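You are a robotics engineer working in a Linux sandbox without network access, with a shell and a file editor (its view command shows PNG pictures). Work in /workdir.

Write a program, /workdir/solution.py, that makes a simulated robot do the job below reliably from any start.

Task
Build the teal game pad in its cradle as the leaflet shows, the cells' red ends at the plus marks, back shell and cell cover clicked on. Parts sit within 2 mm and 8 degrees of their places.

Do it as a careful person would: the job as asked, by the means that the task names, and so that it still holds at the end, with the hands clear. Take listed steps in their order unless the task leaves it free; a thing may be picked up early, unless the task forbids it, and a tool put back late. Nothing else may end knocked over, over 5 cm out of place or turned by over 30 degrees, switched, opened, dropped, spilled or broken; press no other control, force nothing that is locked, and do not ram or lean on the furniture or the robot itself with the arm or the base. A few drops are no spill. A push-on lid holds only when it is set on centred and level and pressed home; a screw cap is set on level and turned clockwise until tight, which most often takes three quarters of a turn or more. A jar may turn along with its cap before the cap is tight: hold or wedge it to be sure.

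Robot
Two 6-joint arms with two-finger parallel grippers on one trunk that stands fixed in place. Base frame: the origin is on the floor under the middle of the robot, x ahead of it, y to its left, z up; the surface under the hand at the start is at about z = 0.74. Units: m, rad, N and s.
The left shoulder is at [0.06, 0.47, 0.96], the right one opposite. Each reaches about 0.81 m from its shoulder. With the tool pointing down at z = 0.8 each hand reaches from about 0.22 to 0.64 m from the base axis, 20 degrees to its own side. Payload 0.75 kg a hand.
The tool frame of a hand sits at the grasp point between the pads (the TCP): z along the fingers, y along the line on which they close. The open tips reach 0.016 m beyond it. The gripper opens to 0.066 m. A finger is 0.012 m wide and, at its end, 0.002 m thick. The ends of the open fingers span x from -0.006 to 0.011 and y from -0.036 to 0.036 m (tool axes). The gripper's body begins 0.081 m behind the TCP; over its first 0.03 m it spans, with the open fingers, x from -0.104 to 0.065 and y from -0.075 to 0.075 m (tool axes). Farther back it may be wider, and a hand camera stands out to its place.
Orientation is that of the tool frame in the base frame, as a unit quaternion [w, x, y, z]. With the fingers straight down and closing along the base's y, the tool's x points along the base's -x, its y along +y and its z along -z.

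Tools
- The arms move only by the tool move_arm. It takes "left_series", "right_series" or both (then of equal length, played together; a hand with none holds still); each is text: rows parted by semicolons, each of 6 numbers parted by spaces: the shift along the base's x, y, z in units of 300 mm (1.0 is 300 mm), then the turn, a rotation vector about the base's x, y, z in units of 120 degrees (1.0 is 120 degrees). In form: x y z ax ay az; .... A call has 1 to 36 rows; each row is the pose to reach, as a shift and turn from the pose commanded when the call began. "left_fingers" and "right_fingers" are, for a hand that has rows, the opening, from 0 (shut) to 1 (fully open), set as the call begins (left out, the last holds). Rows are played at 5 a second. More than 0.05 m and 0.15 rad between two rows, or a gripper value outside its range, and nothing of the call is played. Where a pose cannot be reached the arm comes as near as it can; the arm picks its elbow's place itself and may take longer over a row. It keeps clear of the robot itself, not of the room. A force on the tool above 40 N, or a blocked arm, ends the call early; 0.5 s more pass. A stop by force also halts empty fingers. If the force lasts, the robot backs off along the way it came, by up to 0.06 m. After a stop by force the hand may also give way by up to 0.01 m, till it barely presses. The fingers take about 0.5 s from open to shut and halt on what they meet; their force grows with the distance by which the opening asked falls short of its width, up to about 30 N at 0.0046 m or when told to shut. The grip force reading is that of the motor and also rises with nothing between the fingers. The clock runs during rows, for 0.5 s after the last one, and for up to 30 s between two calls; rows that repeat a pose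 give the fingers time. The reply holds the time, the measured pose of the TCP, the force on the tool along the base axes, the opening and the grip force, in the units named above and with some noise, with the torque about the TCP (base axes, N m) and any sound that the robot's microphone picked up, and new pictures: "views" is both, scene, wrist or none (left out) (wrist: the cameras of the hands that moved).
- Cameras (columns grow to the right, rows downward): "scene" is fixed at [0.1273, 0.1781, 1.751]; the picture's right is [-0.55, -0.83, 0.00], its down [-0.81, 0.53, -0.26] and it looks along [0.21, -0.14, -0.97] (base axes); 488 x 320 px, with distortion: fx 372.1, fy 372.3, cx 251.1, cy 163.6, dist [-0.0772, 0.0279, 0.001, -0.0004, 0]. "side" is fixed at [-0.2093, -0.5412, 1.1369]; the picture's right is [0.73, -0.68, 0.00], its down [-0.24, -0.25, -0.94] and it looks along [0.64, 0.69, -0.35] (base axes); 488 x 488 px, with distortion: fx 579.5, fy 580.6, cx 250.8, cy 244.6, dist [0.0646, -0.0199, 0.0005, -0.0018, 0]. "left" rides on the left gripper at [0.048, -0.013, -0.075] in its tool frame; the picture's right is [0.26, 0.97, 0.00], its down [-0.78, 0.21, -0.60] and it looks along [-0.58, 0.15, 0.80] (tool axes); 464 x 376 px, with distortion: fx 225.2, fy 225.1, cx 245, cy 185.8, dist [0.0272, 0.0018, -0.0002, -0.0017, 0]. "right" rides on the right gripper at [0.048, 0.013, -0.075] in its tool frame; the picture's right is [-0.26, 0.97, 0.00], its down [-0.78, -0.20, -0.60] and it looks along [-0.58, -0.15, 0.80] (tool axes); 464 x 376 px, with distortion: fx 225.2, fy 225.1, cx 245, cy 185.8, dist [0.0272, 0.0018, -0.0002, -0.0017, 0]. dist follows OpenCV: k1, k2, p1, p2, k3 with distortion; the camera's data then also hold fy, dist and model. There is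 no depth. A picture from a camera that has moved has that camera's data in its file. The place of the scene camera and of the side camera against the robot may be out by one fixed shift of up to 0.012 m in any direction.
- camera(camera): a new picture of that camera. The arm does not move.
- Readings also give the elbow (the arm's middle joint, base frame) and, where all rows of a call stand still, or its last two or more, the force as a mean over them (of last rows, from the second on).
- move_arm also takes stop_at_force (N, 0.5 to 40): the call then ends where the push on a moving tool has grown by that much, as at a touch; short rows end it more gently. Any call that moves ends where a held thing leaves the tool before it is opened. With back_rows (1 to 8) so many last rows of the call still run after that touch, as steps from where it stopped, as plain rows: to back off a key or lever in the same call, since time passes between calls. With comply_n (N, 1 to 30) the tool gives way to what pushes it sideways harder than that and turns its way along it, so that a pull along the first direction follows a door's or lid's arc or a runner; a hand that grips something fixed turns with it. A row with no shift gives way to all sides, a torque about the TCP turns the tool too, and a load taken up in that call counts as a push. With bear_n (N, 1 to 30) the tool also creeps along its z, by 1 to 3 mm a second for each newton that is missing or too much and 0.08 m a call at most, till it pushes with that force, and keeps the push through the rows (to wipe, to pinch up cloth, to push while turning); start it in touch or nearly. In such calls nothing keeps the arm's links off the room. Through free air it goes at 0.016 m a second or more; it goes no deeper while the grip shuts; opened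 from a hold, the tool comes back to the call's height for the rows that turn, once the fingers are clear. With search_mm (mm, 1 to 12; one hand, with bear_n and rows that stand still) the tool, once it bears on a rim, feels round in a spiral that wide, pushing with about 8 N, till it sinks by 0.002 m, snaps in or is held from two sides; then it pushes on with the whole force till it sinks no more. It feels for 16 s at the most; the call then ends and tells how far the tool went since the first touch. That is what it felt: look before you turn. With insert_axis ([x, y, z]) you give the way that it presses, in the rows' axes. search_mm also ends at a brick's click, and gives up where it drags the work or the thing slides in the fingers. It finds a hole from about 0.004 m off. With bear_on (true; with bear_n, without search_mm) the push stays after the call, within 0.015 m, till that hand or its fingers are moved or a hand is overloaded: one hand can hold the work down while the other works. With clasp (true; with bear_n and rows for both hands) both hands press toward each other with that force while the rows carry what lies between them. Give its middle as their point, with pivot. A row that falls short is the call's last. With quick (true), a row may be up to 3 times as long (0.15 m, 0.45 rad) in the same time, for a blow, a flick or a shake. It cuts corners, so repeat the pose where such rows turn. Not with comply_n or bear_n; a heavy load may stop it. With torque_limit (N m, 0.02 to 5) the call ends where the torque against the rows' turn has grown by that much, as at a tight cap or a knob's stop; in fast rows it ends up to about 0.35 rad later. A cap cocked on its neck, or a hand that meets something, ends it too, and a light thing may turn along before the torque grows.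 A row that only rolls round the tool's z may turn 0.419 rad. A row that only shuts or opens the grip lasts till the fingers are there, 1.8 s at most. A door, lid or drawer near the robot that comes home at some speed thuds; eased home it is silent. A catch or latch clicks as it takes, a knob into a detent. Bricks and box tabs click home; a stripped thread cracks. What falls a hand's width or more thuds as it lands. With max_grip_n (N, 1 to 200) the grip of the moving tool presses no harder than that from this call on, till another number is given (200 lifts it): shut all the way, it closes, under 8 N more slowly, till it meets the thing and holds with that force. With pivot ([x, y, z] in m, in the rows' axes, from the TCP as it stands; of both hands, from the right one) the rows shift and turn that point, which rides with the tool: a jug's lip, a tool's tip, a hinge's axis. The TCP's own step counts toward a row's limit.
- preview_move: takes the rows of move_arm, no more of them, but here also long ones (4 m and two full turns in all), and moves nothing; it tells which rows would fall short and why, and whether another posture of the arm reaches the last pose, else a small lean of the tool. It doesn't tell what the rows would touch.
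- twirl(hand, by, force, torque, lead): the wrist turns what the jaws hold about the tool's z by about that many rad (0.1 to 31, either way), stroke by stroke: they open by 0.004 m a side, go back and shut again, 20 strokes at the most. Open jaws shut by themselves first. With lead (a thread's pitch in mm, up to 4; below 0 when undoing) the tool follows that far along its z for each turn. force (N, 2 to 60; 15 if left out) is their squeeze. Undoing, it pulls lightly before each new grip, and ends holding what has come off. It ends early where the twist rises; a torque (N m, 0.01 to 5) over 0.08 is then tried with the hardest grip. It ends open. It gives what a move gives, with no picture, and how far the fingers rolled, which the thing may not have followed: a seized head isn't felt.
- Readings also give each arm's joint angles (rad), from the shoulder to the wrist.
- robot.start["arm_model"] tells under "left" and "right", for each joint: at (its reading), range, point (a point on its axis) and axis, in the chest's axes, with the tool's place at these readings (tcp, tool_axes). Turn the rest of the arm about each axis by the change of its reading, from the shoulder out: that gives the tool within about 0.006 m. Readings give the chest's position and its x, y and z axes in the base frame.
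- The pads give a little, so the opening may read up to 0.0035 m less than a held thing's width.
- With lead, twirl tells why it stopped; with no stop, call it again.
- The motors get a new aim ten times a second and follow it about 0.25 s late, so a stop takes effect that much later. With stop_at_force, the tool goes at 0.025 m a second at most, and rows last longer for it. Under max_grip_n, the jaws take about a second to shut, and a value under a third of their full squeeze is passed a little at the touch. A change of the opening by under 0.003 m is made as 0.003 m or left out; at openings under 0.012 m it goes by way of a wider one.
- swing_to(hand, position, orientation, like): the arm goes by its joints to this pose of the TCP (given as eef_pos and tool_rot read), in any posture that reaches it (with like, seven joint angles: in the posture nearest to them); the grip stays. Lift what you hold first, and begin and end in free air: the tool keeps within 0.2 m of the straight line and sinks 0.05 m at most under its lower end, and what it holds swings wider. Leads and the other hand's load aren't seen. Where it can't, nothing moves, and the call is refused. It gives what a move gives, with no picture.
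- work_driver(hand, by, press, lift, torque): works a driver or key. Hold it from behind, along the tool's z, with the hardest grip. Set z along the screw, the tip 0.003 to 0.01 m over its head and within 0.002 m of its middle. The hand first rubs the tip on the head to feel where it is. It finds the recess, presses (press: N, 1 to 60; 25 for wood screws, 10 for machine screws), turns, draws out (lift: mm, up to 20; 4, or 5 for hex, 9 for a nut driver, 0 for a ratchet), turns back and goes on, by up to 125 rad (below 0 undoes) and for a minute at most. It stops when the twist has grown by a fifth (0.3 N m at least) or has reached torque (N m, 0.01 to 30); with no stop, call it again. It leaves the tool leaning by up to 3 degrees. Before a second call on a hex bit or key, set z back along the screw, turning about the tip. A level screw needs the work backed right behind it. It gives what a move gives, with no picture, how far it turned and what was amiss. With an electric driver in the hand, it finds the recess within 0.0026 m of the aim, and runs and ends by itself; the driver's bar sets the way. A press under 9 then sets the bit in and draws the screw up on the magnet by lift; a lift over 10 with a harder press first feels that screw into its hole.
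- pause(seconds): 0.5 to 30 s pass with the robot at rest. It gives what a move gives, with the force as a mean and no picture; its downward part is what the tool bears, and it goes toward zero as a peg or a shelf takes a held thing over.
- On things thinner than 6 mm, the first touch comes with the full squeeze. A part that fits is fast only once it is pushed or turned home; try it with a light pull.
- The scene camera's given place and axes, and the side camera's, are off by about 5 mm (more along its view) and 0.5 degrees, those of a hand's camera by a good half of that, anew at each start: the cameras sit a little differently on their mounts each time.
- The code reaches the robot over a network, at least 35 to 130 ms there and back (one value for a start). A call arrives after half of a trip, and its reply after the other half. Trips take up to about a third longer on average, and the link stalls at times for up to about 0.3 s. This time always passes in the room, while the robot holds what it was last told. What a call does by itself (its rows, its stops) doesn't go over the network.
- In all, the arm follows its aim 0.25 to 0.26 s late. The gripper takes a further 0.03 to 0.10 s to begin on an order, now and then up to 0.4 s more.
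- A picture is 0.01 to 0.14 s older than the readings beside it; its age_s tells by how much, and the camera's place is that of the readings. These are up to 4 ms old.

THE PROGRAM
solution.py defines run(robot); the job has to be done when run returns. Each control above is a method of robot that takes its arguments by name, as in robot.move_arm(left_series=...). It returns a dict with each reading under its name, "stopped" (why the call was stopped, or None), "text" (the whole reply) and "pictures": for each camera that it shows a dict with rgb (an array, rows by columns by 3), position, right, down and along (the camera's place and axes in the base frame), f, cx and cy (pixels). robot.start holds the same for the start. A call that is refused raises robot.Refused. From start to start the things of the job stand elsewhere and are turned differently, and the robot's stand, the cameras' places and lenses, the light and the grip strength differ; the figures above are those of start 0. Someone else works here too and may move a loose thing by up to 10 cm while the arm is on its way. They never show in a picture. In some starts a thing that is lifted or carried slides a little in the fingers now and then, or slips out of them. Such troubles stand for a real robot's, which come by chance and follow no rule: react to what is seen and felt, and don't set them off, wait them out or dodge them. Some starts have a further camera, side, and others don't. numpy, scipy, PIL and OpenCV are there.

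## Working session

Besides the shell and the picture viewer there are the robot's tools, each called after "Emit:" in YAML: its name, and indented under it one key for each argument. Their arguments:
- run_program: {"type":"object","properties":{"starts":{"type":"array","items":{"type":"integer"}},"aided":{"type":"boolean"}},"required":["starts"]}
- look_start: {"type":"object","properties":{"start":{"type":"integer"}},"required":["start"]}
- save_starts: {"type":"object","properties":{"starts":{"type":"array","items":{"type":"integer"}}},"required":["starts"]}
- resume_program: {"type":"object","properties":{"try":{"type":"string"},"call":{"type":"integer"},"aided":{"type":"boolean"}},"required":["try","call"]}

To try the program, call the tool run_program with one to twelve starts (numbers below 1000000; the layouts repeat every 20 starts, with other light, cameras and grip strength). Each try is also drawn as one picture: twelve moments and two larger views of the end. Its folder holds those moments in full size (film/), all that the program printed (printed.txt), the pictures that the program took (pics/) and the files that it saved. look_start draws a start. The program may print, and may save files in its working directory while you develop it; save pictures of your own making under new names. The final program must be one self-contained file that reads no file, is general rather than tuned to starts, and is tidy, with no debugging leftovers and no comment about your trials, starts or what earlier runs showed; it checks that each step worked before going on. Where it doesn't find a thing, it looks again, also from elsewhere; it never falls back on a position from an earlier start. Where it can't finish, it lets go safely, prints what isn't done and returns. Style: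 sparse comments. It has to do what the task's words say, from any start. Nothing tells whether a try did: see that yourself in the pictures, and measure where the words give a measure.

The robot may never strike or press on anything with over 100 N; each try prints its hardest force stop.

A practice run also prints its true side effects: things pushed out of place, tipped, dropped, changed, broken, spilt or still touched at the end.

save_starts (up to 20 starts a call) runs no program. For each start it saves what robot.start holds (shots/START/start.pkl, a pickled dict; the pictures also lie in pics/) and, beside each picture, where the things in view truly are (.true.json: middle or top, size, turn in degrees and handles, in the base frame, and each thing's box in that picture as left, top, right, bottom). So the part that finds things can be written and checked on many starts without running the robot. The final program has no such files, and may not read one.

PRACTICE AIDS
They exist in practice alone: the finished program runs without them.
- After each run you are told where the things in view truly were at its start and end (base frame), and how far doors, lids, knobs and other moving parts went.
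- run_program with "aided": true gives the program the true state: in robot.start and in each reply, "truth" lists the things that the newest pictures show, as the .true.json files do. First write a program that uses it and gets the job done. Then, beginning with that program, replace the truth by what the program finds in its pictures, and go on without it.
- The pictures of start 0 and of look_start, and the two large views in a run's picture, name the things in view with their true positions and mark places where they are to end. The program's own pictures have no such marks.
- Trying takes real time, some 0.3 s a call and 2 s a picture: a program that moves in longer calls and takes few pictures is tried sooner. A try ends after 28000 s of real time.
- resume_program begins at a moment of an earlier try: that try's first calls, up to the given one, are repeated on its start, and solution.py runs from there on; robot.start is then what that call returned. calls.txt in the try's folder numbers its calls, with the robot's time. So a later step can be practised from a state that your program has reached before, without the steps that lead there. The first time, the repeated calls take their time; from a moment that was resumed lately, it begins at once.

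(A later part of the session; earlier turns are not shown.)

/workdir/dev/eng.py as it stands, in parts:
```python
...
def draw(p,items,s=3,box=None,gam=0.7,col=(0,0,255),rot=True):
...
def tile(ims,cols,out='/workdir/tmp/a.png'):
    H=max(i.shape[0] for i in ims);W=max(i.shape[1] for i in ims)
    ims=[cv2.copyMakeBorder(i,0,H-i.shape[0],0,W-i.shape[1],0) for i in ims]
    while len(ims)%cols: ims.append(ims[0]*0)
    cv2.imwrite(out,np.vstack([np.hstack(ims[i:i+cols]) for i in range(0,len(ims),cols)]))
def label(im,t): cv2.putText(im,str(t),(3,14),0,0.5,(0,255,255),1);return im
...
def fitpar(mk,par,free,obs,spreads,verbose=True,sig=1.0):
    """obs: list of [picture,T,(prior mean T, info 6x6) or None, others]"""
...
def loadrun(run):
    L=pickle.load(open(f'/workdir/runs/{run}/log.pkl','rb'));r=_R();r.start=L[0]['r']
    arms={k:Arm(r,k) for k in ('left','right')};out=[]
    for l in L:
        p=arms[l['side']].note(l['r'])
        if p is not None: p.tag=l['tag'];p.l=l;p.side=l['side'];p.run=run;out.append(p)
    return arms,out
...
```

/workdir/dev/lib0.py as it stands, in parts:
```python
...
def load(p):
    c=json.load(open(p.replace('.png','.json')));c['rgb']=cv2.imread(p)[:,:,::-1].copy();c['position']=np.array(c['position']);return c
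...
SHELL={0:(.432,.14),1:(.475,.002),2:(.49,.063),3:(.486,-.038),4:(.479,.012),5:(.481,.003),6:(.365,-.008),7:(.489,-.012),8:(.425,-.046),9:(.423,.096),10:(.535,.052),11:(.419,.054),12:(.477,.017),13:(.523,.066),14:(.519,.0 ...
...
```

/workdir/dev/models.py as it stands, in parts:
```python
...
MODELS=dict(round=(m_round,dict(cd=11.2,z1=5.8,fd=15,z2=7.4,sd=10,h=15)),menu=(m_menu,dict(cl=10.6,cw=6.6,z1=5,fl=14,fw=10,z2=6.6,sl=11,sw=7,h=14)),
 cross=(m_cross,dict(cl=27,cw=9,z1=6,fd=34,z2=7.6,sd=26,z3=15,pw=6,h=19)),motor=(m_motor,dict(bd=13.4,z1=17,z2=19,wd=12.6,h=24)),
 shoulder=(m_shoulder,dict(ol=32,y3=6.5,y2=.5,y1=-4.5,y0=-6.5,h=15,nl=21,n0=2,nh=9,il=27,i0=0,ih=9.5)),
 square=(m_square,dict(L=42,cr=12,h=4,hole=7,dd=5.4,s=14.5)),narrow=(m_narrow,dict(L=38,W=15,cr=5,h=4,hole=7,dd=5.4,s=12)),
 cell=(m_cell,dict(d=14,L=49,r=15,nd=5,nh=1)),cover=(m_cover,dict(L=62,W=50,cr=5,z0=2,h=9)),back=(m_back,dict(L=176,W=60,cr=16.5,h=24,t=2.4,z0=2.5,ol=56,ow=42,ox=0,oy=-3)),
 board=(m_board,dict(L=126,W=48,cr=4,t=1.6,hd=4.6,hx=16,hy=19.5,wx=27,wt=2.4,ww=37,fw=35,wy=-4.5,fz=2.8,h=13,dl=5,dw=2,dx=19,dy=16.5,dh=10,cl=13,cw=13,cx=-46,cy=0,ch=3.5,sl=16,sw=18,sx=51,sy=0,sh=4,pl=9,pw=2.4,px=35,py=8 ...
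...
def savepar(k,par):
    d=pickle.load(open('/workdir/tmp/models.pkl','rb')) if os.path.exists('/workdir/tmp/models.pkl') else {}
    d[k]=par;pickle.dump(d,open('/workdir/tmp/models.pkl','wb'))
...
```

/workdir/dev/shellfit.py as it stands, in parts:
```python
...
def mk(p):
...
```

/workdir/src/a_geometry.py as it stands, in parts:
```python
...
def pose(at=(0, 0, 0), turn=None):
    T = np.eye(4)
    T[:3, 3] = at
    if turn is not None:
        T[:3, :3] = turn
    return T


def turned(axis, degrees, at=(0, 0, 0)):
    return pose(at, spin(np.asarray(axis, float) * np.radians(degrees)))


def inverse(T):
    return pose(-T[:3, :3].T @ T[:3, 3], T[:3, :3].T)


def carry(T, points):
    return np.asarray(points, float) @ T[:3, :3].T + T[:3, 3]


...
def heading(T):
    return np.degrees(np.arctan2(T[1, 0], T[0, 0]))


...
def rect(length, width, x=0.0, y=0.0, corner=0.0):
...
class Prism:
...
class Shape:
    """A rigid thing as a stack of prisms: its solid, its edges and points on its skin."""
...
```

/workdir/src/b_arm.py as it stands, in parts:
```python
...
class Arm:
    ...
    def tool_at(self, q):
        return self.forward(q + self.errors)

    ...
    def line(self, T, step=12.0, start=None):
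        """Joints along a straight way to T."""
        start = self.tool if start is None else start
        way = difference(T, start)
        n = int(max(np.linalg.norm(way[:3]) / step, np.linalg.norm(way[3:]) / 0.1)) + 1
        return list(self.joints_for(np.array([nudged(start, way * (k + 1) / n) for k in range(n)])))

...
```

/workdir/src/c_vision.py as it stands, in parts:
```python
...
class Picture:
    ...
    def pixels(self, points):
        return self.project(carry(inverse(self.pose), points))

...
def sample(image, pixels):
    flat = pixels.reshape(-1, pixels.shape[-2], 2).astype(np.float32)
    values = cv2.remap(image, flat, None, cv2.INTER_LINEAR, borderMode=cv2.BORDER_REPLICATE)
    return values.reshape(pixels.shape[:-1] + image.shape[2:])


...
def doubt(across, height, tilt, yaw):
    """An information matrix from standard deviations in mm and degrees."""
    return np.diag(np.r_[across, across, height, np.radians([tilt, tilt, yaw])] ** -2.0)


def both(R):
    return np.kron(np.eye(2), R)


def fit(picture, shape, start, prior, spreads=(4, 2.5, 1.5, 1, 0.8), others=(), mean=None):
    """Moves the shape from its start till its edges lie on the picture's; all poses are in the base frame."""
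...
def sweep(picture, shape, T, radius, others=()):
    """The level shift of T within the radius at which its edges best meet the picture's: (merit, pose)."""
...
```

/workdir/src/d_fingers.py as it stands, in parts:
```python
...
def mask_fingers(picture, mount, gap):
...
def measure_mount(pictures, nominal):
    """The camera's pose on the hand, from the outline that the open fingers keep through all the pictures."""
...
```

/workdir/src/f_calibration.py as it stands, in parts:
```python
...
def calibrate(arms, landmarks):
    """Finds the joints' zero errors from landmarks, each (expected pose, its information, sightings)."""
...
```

View /workdir/tmp/a.png

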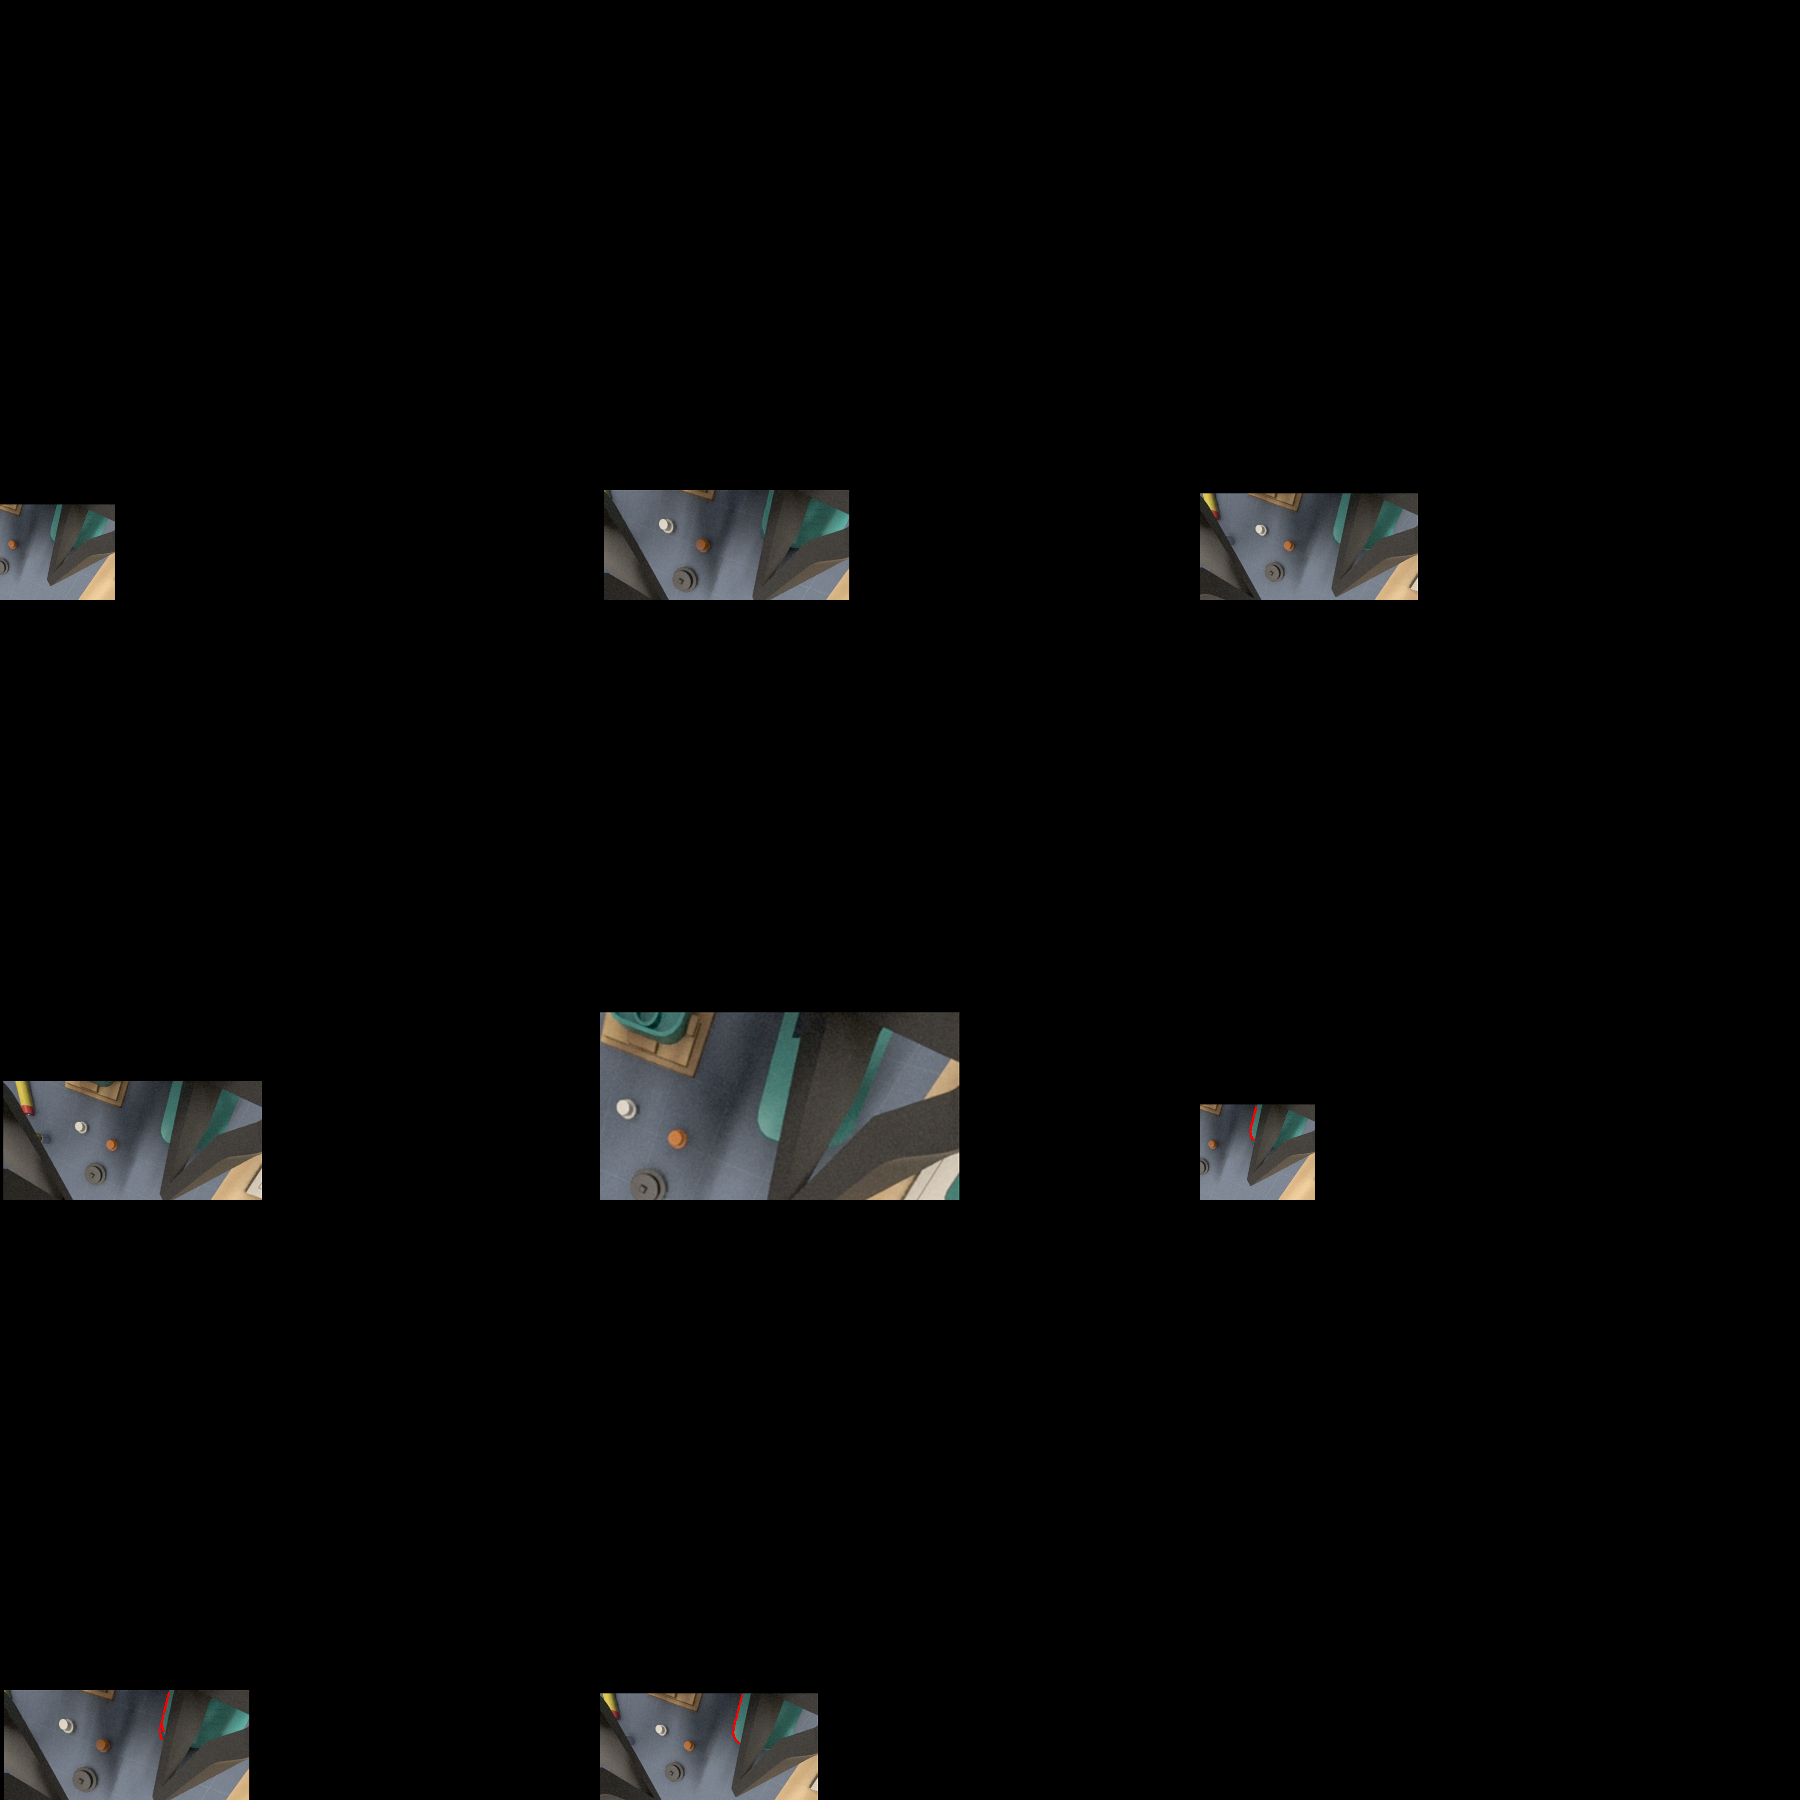

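```bash
cd /workdir/dev; cat t9.py t12.py; python -c "
import pickle;print(pickle.load(open('../tmp/shellpar.pkl','rb')))"
```

```text
exec(open('eng.py').read())
from scipy.optimize import least_squares
from lib0 import SHELL
OUT=pickle.load(open('../tmp/cal.pkl','rb'))
arms,_=loadrun('009_start20')
def feats(q):
    f=np.sin(q[1]+q[2]);return .6*np.sin(q[1]+.2)+.3*f,f
def solve(O,s,mode):
    def f(x,raw=False):
        S=turned(Z,-90+x[3],x[:3])@pose(turn=spin([x[4]/100,x[5]/100,0]));R=[];RR=[]
        for o in O:
            a=x[6:21] if o['side']=='left' else x[21:36];q=o['q']+a[:6]/1000;l2,l4=feats(q)
            q[1]+=a[6]*(l2-.7)/1000;q[2]+=a[7]*(l4-.9)/1000
            T=arms[o['side']].forward(q);q[4]+=a[14]/1000*np.sin(q[1]+q[2]+q[4])
            C=arms[o['side']].forward(q)@nudged(o['mount'],a[8:14]*[1,1,1,1e-3,1e-3,1e-3])
            d=difference(o['T'],inverse(C)@S);R.append(o['L']@d);RR.append(difference(S@inverse(o['T'])@inverse(o['mount']),C@inverse(o['mount']))*[1,1,1,1e3,1e3,1e3])
        if raw: return np.array(RR)
        pr=np.r_[[1/50]*6,[1/30 if 'flex' in mode else 10]*2,[1/2 if 'mt' in mode else 10]*3,[1/5 if 'mr' in mode else 10]*3,1/30 if 'w' in mode else 10]
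        return np.r_[np.ravel(R),x[6:21]*pr,x[21:]*pr,x[4:6]*(2 if 'tilt' in mode else 100)]
    r=least_squares(f,np.r_[np.array(SHELL[s%20])*1000,755,np.zeros(33)],x_scale='jac',max_nfev=12)
    return r.x,f(r.x,True),r.cost*2/len(O)
for s,O in OUT.items():
    O[:]=[o for o in O if o['sc']>.5]
    for o in O:
        G=np.eye(6);t=o['T'][:3,3]-np.array([0,0,60]);G[:3,3:]=-np.cross(np.eye(3),t).T*-1*-1
        G[:3,3:]=np.cross(np.eye(3),t).T
        C=np.linalg.inv(o['H']*2)+G@np.diag([.5]*3+[.003]*3)**2@G.T;o['L']=np.linalg.cholesky(np.linalg.inv(C)).T
for mode in ([],['flex'],['mt'],['mt','mr'],['flex','mt','w']):
    RES=[solve(O,s,mode) for s,O in OUT.items()]
    R=np.vstack([r[1][[o['tag']!='survey' for o in O]] for r,O in zip(RES,OUT.values())])
    XX=np.array([r[0] for r in RES]);A=np.vstack([XX[:,6:21],XX[:,21:]])
    print(mode,'chi',np.mean([r[2] for r in RES]).round(2),'rms',R.std(0),'z',XX[:,2].mean().round(1),XX[:,2].std().round(1),'yaw',XX[:,3].std().round(2));print('  mean',A.mean(0));print('  sd  ',A.std(0))
    if not mode: print(XX[:,:4])
exec(open('t9.py').read().split("for mode in")[0])
exec(open('shellfit.py').read().split("if __name__")[0].split("\n",1)[1])
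par=pickle.load(open('../tmp/shellpar.pkl','rb'));par.update(W=60,fl=2.5,cr=16.5,wall=2.6,H=10.5,kx=43,ks=14.5,cx=43,mx=12,my=-10,rx=74.5,px=16,py=19.5,nx=46,ky=0,ry=0);sh=mk(par)
def whiten(o):
    G=np.eye(6);G[:3,3:]=np.cross(np.eye(3),o['T'][:3,3]-np.array([0,0,60])).T
    C=np.linalg.inv(o['H']*1+1e-6*np.eye(6))+G@np.diag([.5]*3+[.003]*3)**2@G.T;o['L']=np.linalg.cholesky(np.linalg.inv(C)).T
use=(22,24,26,29,31)
for s in use:
    _,V=loadrun(f'009_start{s}')
    for o in OUT[s]: o['p']=V[o['j']];mask_fingers(o['p'],o['mount'],66);o['p'].pose=np.eye(4);o['T0']=o['T']
def report(tag):
    RES=[solve(OUT[s],s,[]) for s in use];R=np.vstack([r[1][[o['tag']!='survey' for o in OUT[s]]] for r,s in zip(RES,use)])
    print(tag,'chi',np.mean([r[2] for r in RES]).round(2),'rms',R.std(0),'mad',np.median(abs(R),0)*1.48,[r[0][2].round(1) for r in RES],np.mean([o['sc'] for s in use for o in OUT[s]]).round(3));return RES
def refit():
    for s in use:
        for o in OUT[s]:
            g=fit(o['p'],sh,o['T0'],doubt(30,30,10,10),(1.5,1.2,1,.8,.8,.8));o['T']=g.pose;o['H']=g.information;o['sc']=g.support;whiten(o)
if __name__=='__main__':
  for CLOSE in (0,2.5,3.5,5):
    refit();RES=report(CLOSE)
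  CLOSE=3.5
  for it in range(2):
    obs=[]
    for s,r in zip(use,RES):
        x=r[0];S=turned(Z,-90+x[3],x[:3])
        for o in OUT[s]:
            if o['tag']=='survey': continue
            a=x[6:12] if o['side']=='left' else x[21:27];T=inverse(arms[o['side']].forward(o['q']+a/1000)@o['mount'])@S
            obs.append([o['p'],nudged(T,np.r_[o['T'][:3,3]-T[:3,3],0,0,0]),(T,doubt(2,2,.1,.1))])
    par=fitpar(mk,par,[k for k in par if k not in('L','ky','ry')],obs,(1.5,1,1,.8,.8),verbose=False);sh=mk(par)
    refit();RES=report('refit')
  pickle.dump(par,open('../tmp/shellpar2.pkl','wb'))
{'L': 176, 'W': 60.135, 'cr': 16.471, 'wall': 2.668, 'H': 10.477, 'fl': 2, 'kx': 42.942, 'ks': 14.465, 'kd': 12.444, 'cx': 42.902, 'cl': 28.657, 'cw': 10.324, 'mx': 11.958, 'my': -10.019, 'ml': 11.749, 'mw': 7.771, 'rx': 74.488, 'ro': 18.997, 'ri': 14.384, 'rh': 6.589, 'px': 16.029, 'py': 19.493, 'pd': 7.639, 'ph': 12.829, 'qd': 3.642, 'qh': 18.831, 'sq': 5.973, 'sh': 11.285, 'sh2': 11.295, 'nx': 45.951, 'nl': 22.177, 'nh': 1.818, 'ky': 0.005, 'ry': -0.004}
```

```bash
cd /workdir/dev; cat > t17.py <<'E'
exec(open('eng.py').read());exec(open('models.py').read())
from lib0 import SHELL
exec(open('shellfit.py').read().split("if __name__")[0].split("\n",1)[1])
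spar=pickle.load(open('../tmp/shellpar.pkl','rb'));spar.update(W=60,fl=2.4,cr=16.5,wall=2.6,H=10.5,kx=43,ks=14.5,cx=43,mx=12,my=-10,rx=74.5,px=16,py=19.5,nx=46,ky=0,ry=0);SH=mk(spar)
OUT=pickle.load(open('../tmp/cal.pkl','rb'))
def calibrated(s):
    arms,V=loadrun(f'009_start{s}');ss=[]
    for k,a in arms.items(): a.mount=measure_mount([p for p in V if p.side==k and p.tag=='survey'],a.nominal_mount)
    for p in V: mask_fingers(p,p.arm.mount,p.gap);p.pose=p.arm.tool_at(p.q)@p.arm.mount
    for o in OUT[s]:
        p=V[o['j']]
        if o['sc']>.5: ss.append(fit(p,SH,p.pose@o['T'],doubt(30,30,10,10),(1.5,1,.8)))
    S,=calibrate(list(arms.values()),[(turned(Z,-90,np.r_[np.array(SHELL[s%20])*1000,754.5]),doubt(30,1.5,.1,2),ss)])
    for p in V: p.pose=p.arm.tool_at(p.q)@p.arm.mount
    return arms,V,S
if __name__=='__main__':
    m,par=MODELS['back'];par.update(W=60,cr=16.5,h=21.4,z0=0,oy=-3,ox=0);sh=m(par);obs=[];ims=[]
    for s in (26,28,29,31):
        arms,V,S=calibrated(s);print(s,S[:3,3],heading(S))
        Vb=[p for p in V if p.tag=='back'];E=turned(Z,-90,S[:3,3]*(1,1,0)+(125,0,740))
        best=max((sweep(p,sh,E@turned(Z,a),70) for p in Vb[2:5] for a in range(-20,21,4)),key=lambda a:a[0])[1];G=[]
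        for p in Vb:
            T=sweep(p,sh,best,8)[1];g=fit(p,sh,T,doubt(5,5,1,3),(5,3,2,1.5,1,.8));print(round(g.support,2),g.count,g.pose[:3,3],round(heading(g.pose),1))
            if g.support>.4: G.append(g)
        for g in G:
            p=g.picture;B=inverse(p.pose);A=both(B[:3,:3]);M=turned(Z,heading(g.pose),g.pose[:3,3]*(1,1,0)+Z*740)
            obs.append([p,B@g.pose,(B@M,A@doubt(10,2,.2,5)@A.T)])
    par=fitpar(m,par,[k for k in par if k not in('L','z0')],obs,(4,3,3,2,2,1.5,1.5,1.2,1,1,.8,.8),sig=1.5);savepar('back',par)
    tile([draw(o[0],[(m(par),o[1])] if i%2 else [],1.3) for i,o in enumerate(obs[::2][:9])],3)
E
python t17.py
```

```text
26 [377.57  -1.85 754.22] -89.52658687802615
0.24 422 [502.08 -33.62 743.6 ] -84.7
0.24 476 [500.56 -35.57 740.35] -83.0
0.31 409 [500.52 -33.23 744.25] -83.7
0.25 303 [498.19 -33.48 746.03] -82.8
0.22 568 [498.28 -32.42 746.88] -83.1
0.53 521 [500.57 -35.5  737.19] -79.9
0.31 429 [497.43 -34.79 744.82] -81.5
28 [432.24 -59.86 754.11] -90.54538554758206
0.63 429 [558.41 -64.2  744.88] -96.5
0.53 480 [558.76 -64.68 744.72] -96.4
0.46 533 [562.32 -69.86 738.04] -96.5
0.54 560 [554.46 -63.13 746.99] -96.2
0.48 579 [557.21 -65.51 744.73] -95.5
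0.58 560 [556.39 -65.71 745.75] -96.5
0.65 471 [558.59 -64.94 744.1 ] -96.5
29 [429.49  96.92 753.64] -89.43204242902497
0.56 440 [576.55  53.49 744.17] -84.8
0.6 449 [576.73  53.04 743.65] -84.7
0.55 518 [576.48  53.24 743.54] -84.8
0.59 547 [575.13  53.42 743.43] -84.9
0.56 530 [575.59  53.31 743.05] -85.0
0.6 388 [579.41  54.67 736.66] -84.7
0.54 353 [576.24  53.19 743.71] -84.7
31 [430.39  38.61 753.75] -90.98566950685525
0.41 492 [549.29 -15.15 753.21] -79.7
0.24 459 [545.95  -3.54 745.99] -80.3
0.44 395 [542.03   2.44 743.7 ] -78.7
0.25 570 [550.52 -16.87 743.47] -83.6
0.48 579 [543.49 -17.05 745.77] -78.3
0.28 300 [547.97 -17.87 742.96] -80.3
0.53 412 [546.94 -18.79 743.66] -78.8
4 0.514 1.66 | 3 0.525 0.53 | 3 0.602 0.73 | 2 0.624 0.51 | 2 0.604 0.16 | 1.5 0.649 0.02 | 1.5 0.671 0.02 | 1.2 0.673 0.03 | 1 0.673 0.03 | 1 0.672 0.02 | 0.8 0.673 0.02 | 0.8 0.671 0.01 | 
 {'L': 176, 'W': 60.089, 'cr': 16.511, 'h': 23.73, 't': 0.012, 'z0': 0, 'ol': 57.35, 'ow': 41.516, 'ox': -0.208, 'oy': -0.955}
sd {'W': 0.04, 'cr': 0.07, 'h': 0.1, 't': 0.04, 'ol': 0.27, 'ow': 0.27, 'ox': 0.27, 'oy': 0.27}
```

View /workdir/tmp/a.png

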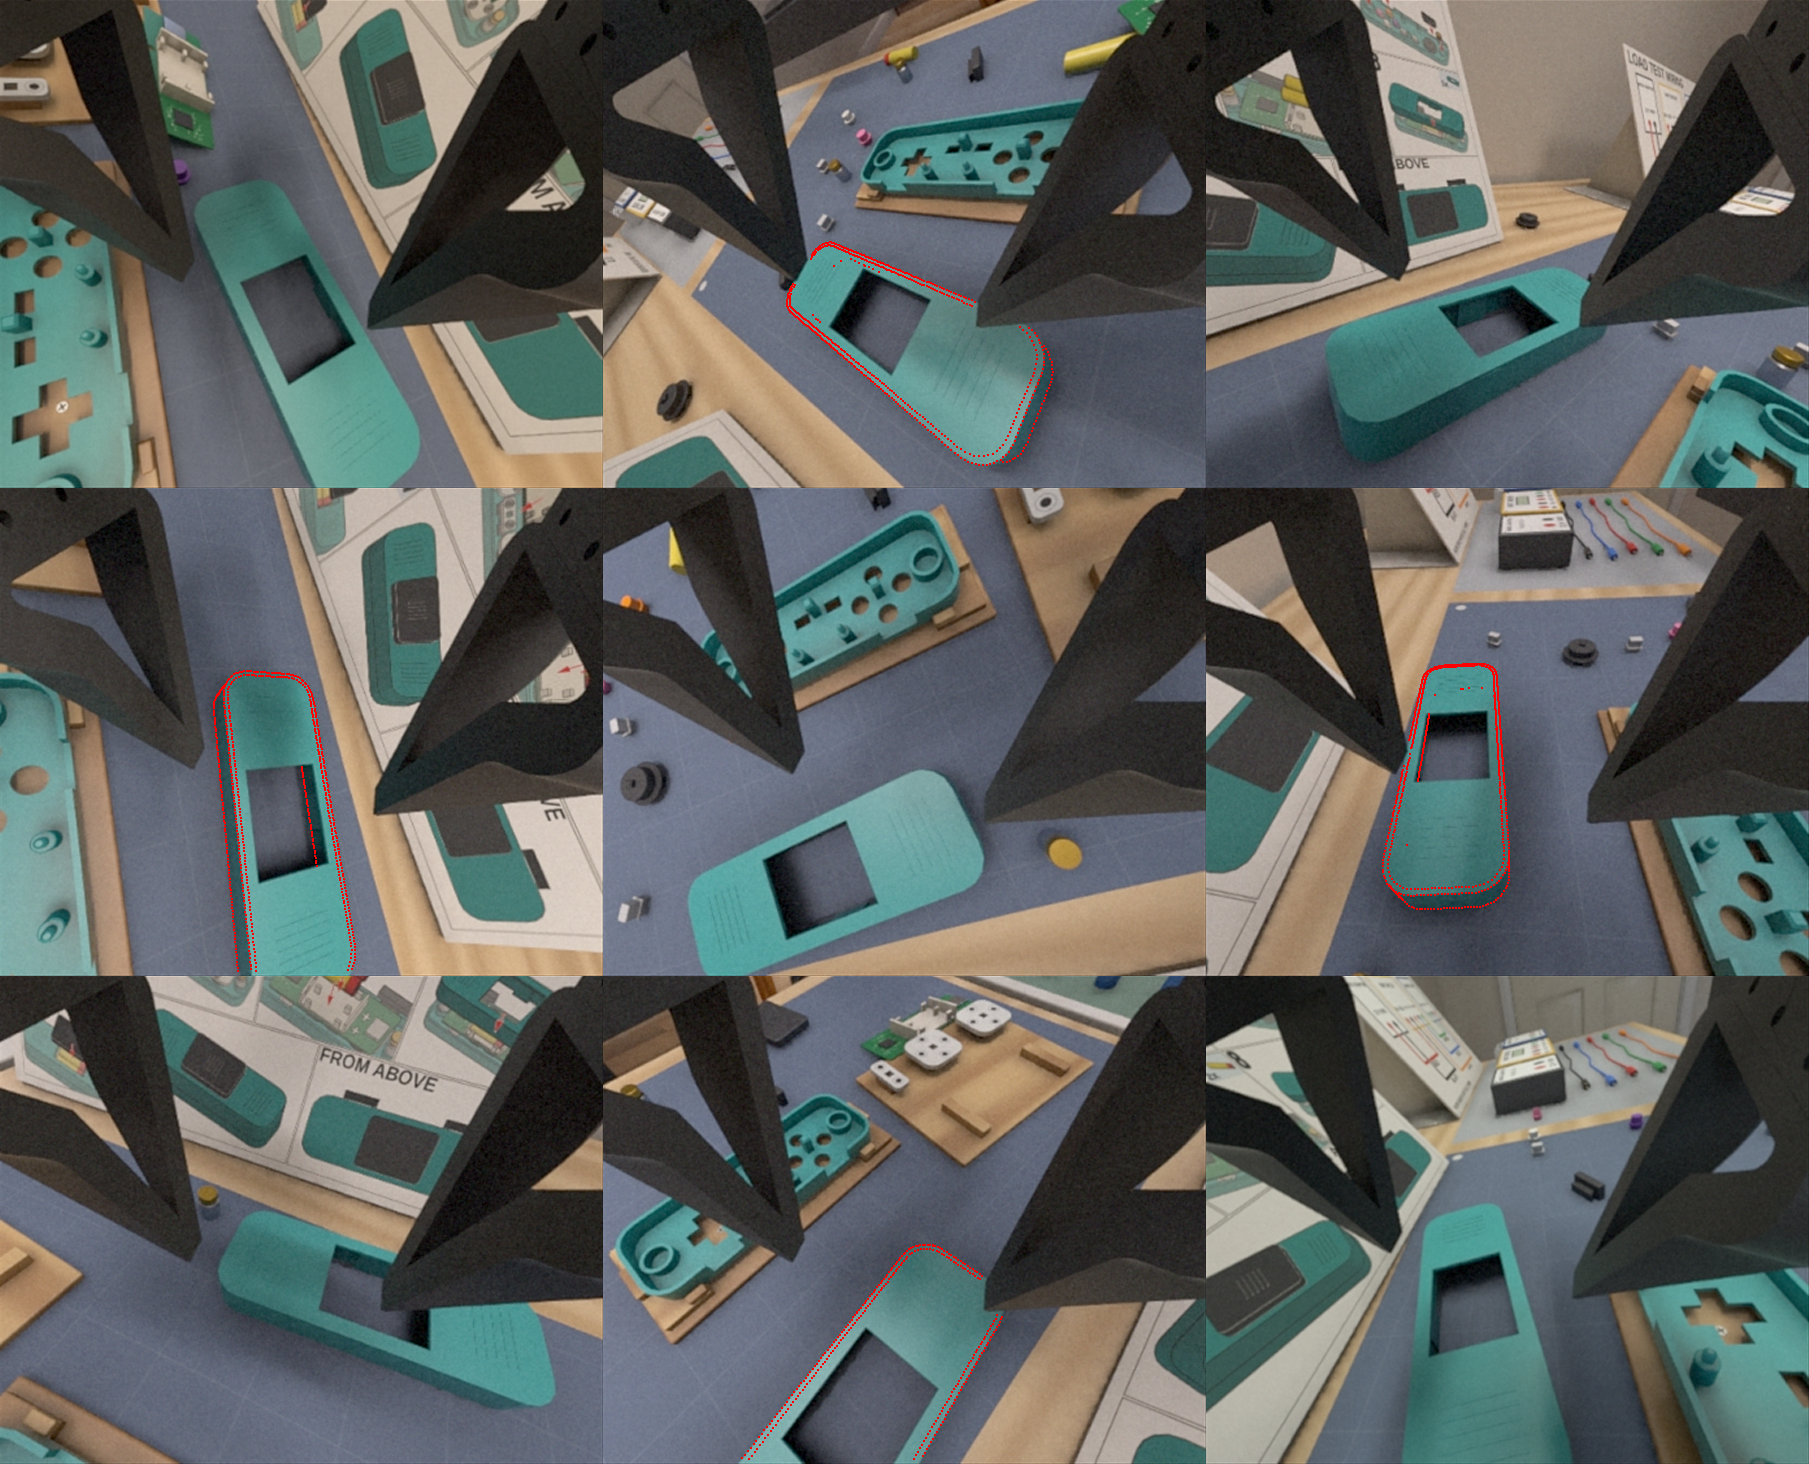

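```bash
cd /workdir/dev; cat > t18.py <<'E'
exec(open('t17.py').read().split("if __name__")[0])
solid=Shape(Prism(rect(176,60,corner=16.5),0,24,'teal'),spacing=1.5);ims=[];KEEP=[]
for s in (26,28,29,31):
    arms,V,S=calibrated(s)
    Vb=[p for p in V if p.tag=='back'];E=turned(Z,-90,S[:3,3]*(1,1,0)+(125,0,740))
    best=max((sweep(p,solid,E@turned(Z,a),70) for p in Vb[2:5] for a in range(-20,21,4)),key=lambda a:a[0])[1];G=[]
    for p in Vb:
        T=sweep(p,solid,best,8)[1];g=fit(p,solid,T,doubt(5,2,.5,3),(6,5,3,2,1.5,1,.8));G.append(g)
    print(s,[(round(float(g.support),2),round(float(g.pose[2,3]),1)) for g in G])
    for g in sorted(G,key=lambda g:-g.support)[:2]:
        xs,ys=np.meshgrid(np.arange(-95,95,.2),np.arange(40,-40,-.2));P=carry(g.pose,np.stack([xs,ys,xs*0+24],-1))
        im=sample(g.picture.rgb[:,:,::-1].copy(),g.picture.pixels(P))
        for x in(-28,28): cv2.line(im,(int((x+95)*5),0),(int((x+95)*5),400),(0,0,255))
        for y in(-30,30,-24,18): cv2.line(im,(0,int((40-y)*5)),(950,int((40-y)*5)),(0,0,255))
        ims.append(label(im,s))
    for g in G:
        if g.support>.5: p=g.picture;KEEP.append((s,V.index(p),inverse(p.pose)@g.pose))
tile(ims,2);pickle.dump(KEEP,open('../tmp/backposes.pkl','wb'))
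E
python t18.py
```

```text
Traceback (most recent call last):
  File "/workdir/dev/t18.py", line 1, in <module>
    exec(open('t17.py').read().split("if __name__")[0])
    ~~~~^^^^^^^^^^^^^^^^^^^^^^^^^^^^^^^^^^^^^^^^^^^^^^^
  File "<string>", line 3
    exec(open('shellfit.py').read().split("
                                          ^
SyntaxError: unterminated string literal (detected at line 3)
```

View /workdir/tmp/a.png

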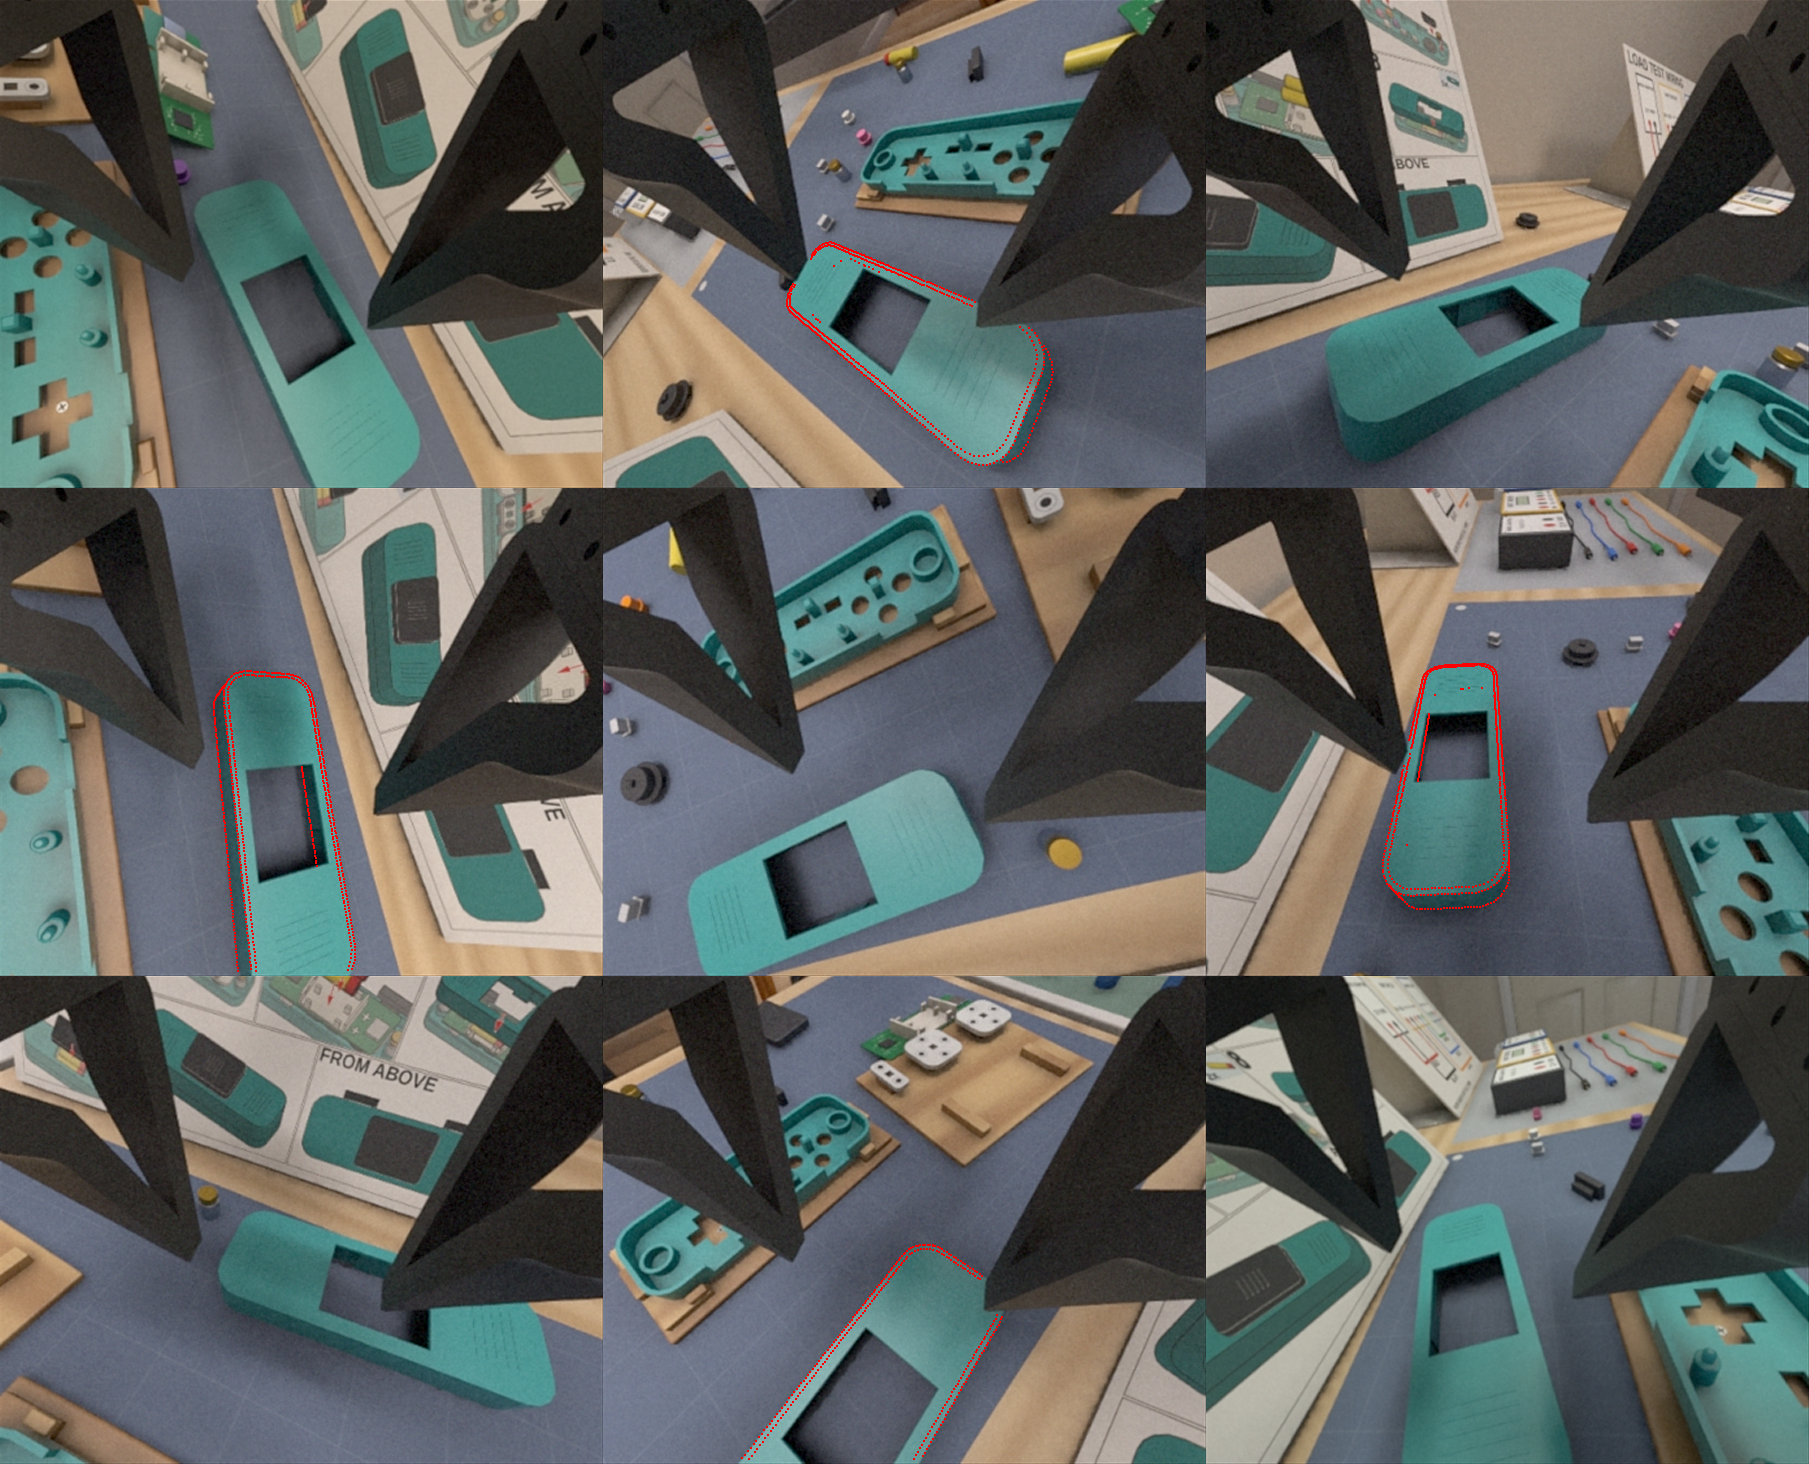

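```bash
cd /workdir/dev; sed -i '1s/.*/exec(open("t17.py").read().split("\\nif __name__")[0])/' t18.py; python t18.py
```

```text
26 [(0.91, 742.4), (0.84, 742.3), (0.84, 742.4), (0.78, 741.8), (0.81, 742.0), (0.47, 733.5), (0.88, 742.3)]
28 [(0.92, 742.2), (0.82, 742.1), (0.54, 734.8), (0.75, 741.1), (0.72, 741.4), (0.81, 741.6), (0.92, 741.8)]
29 [(0.78, 741.0), (0.84, 741.0), (0.74, 741.0), (0.79, 739.8), (0.74, 740.5), (0.58, 733.2), (0.89, 740.9)]
31 [(0.7, 740.9), (0.62, 741.0), (0.67, 740.2), (0.64, 739.7), (0.49, 740.5), (0.41, 740.3), (0.49, 740.8)]
```

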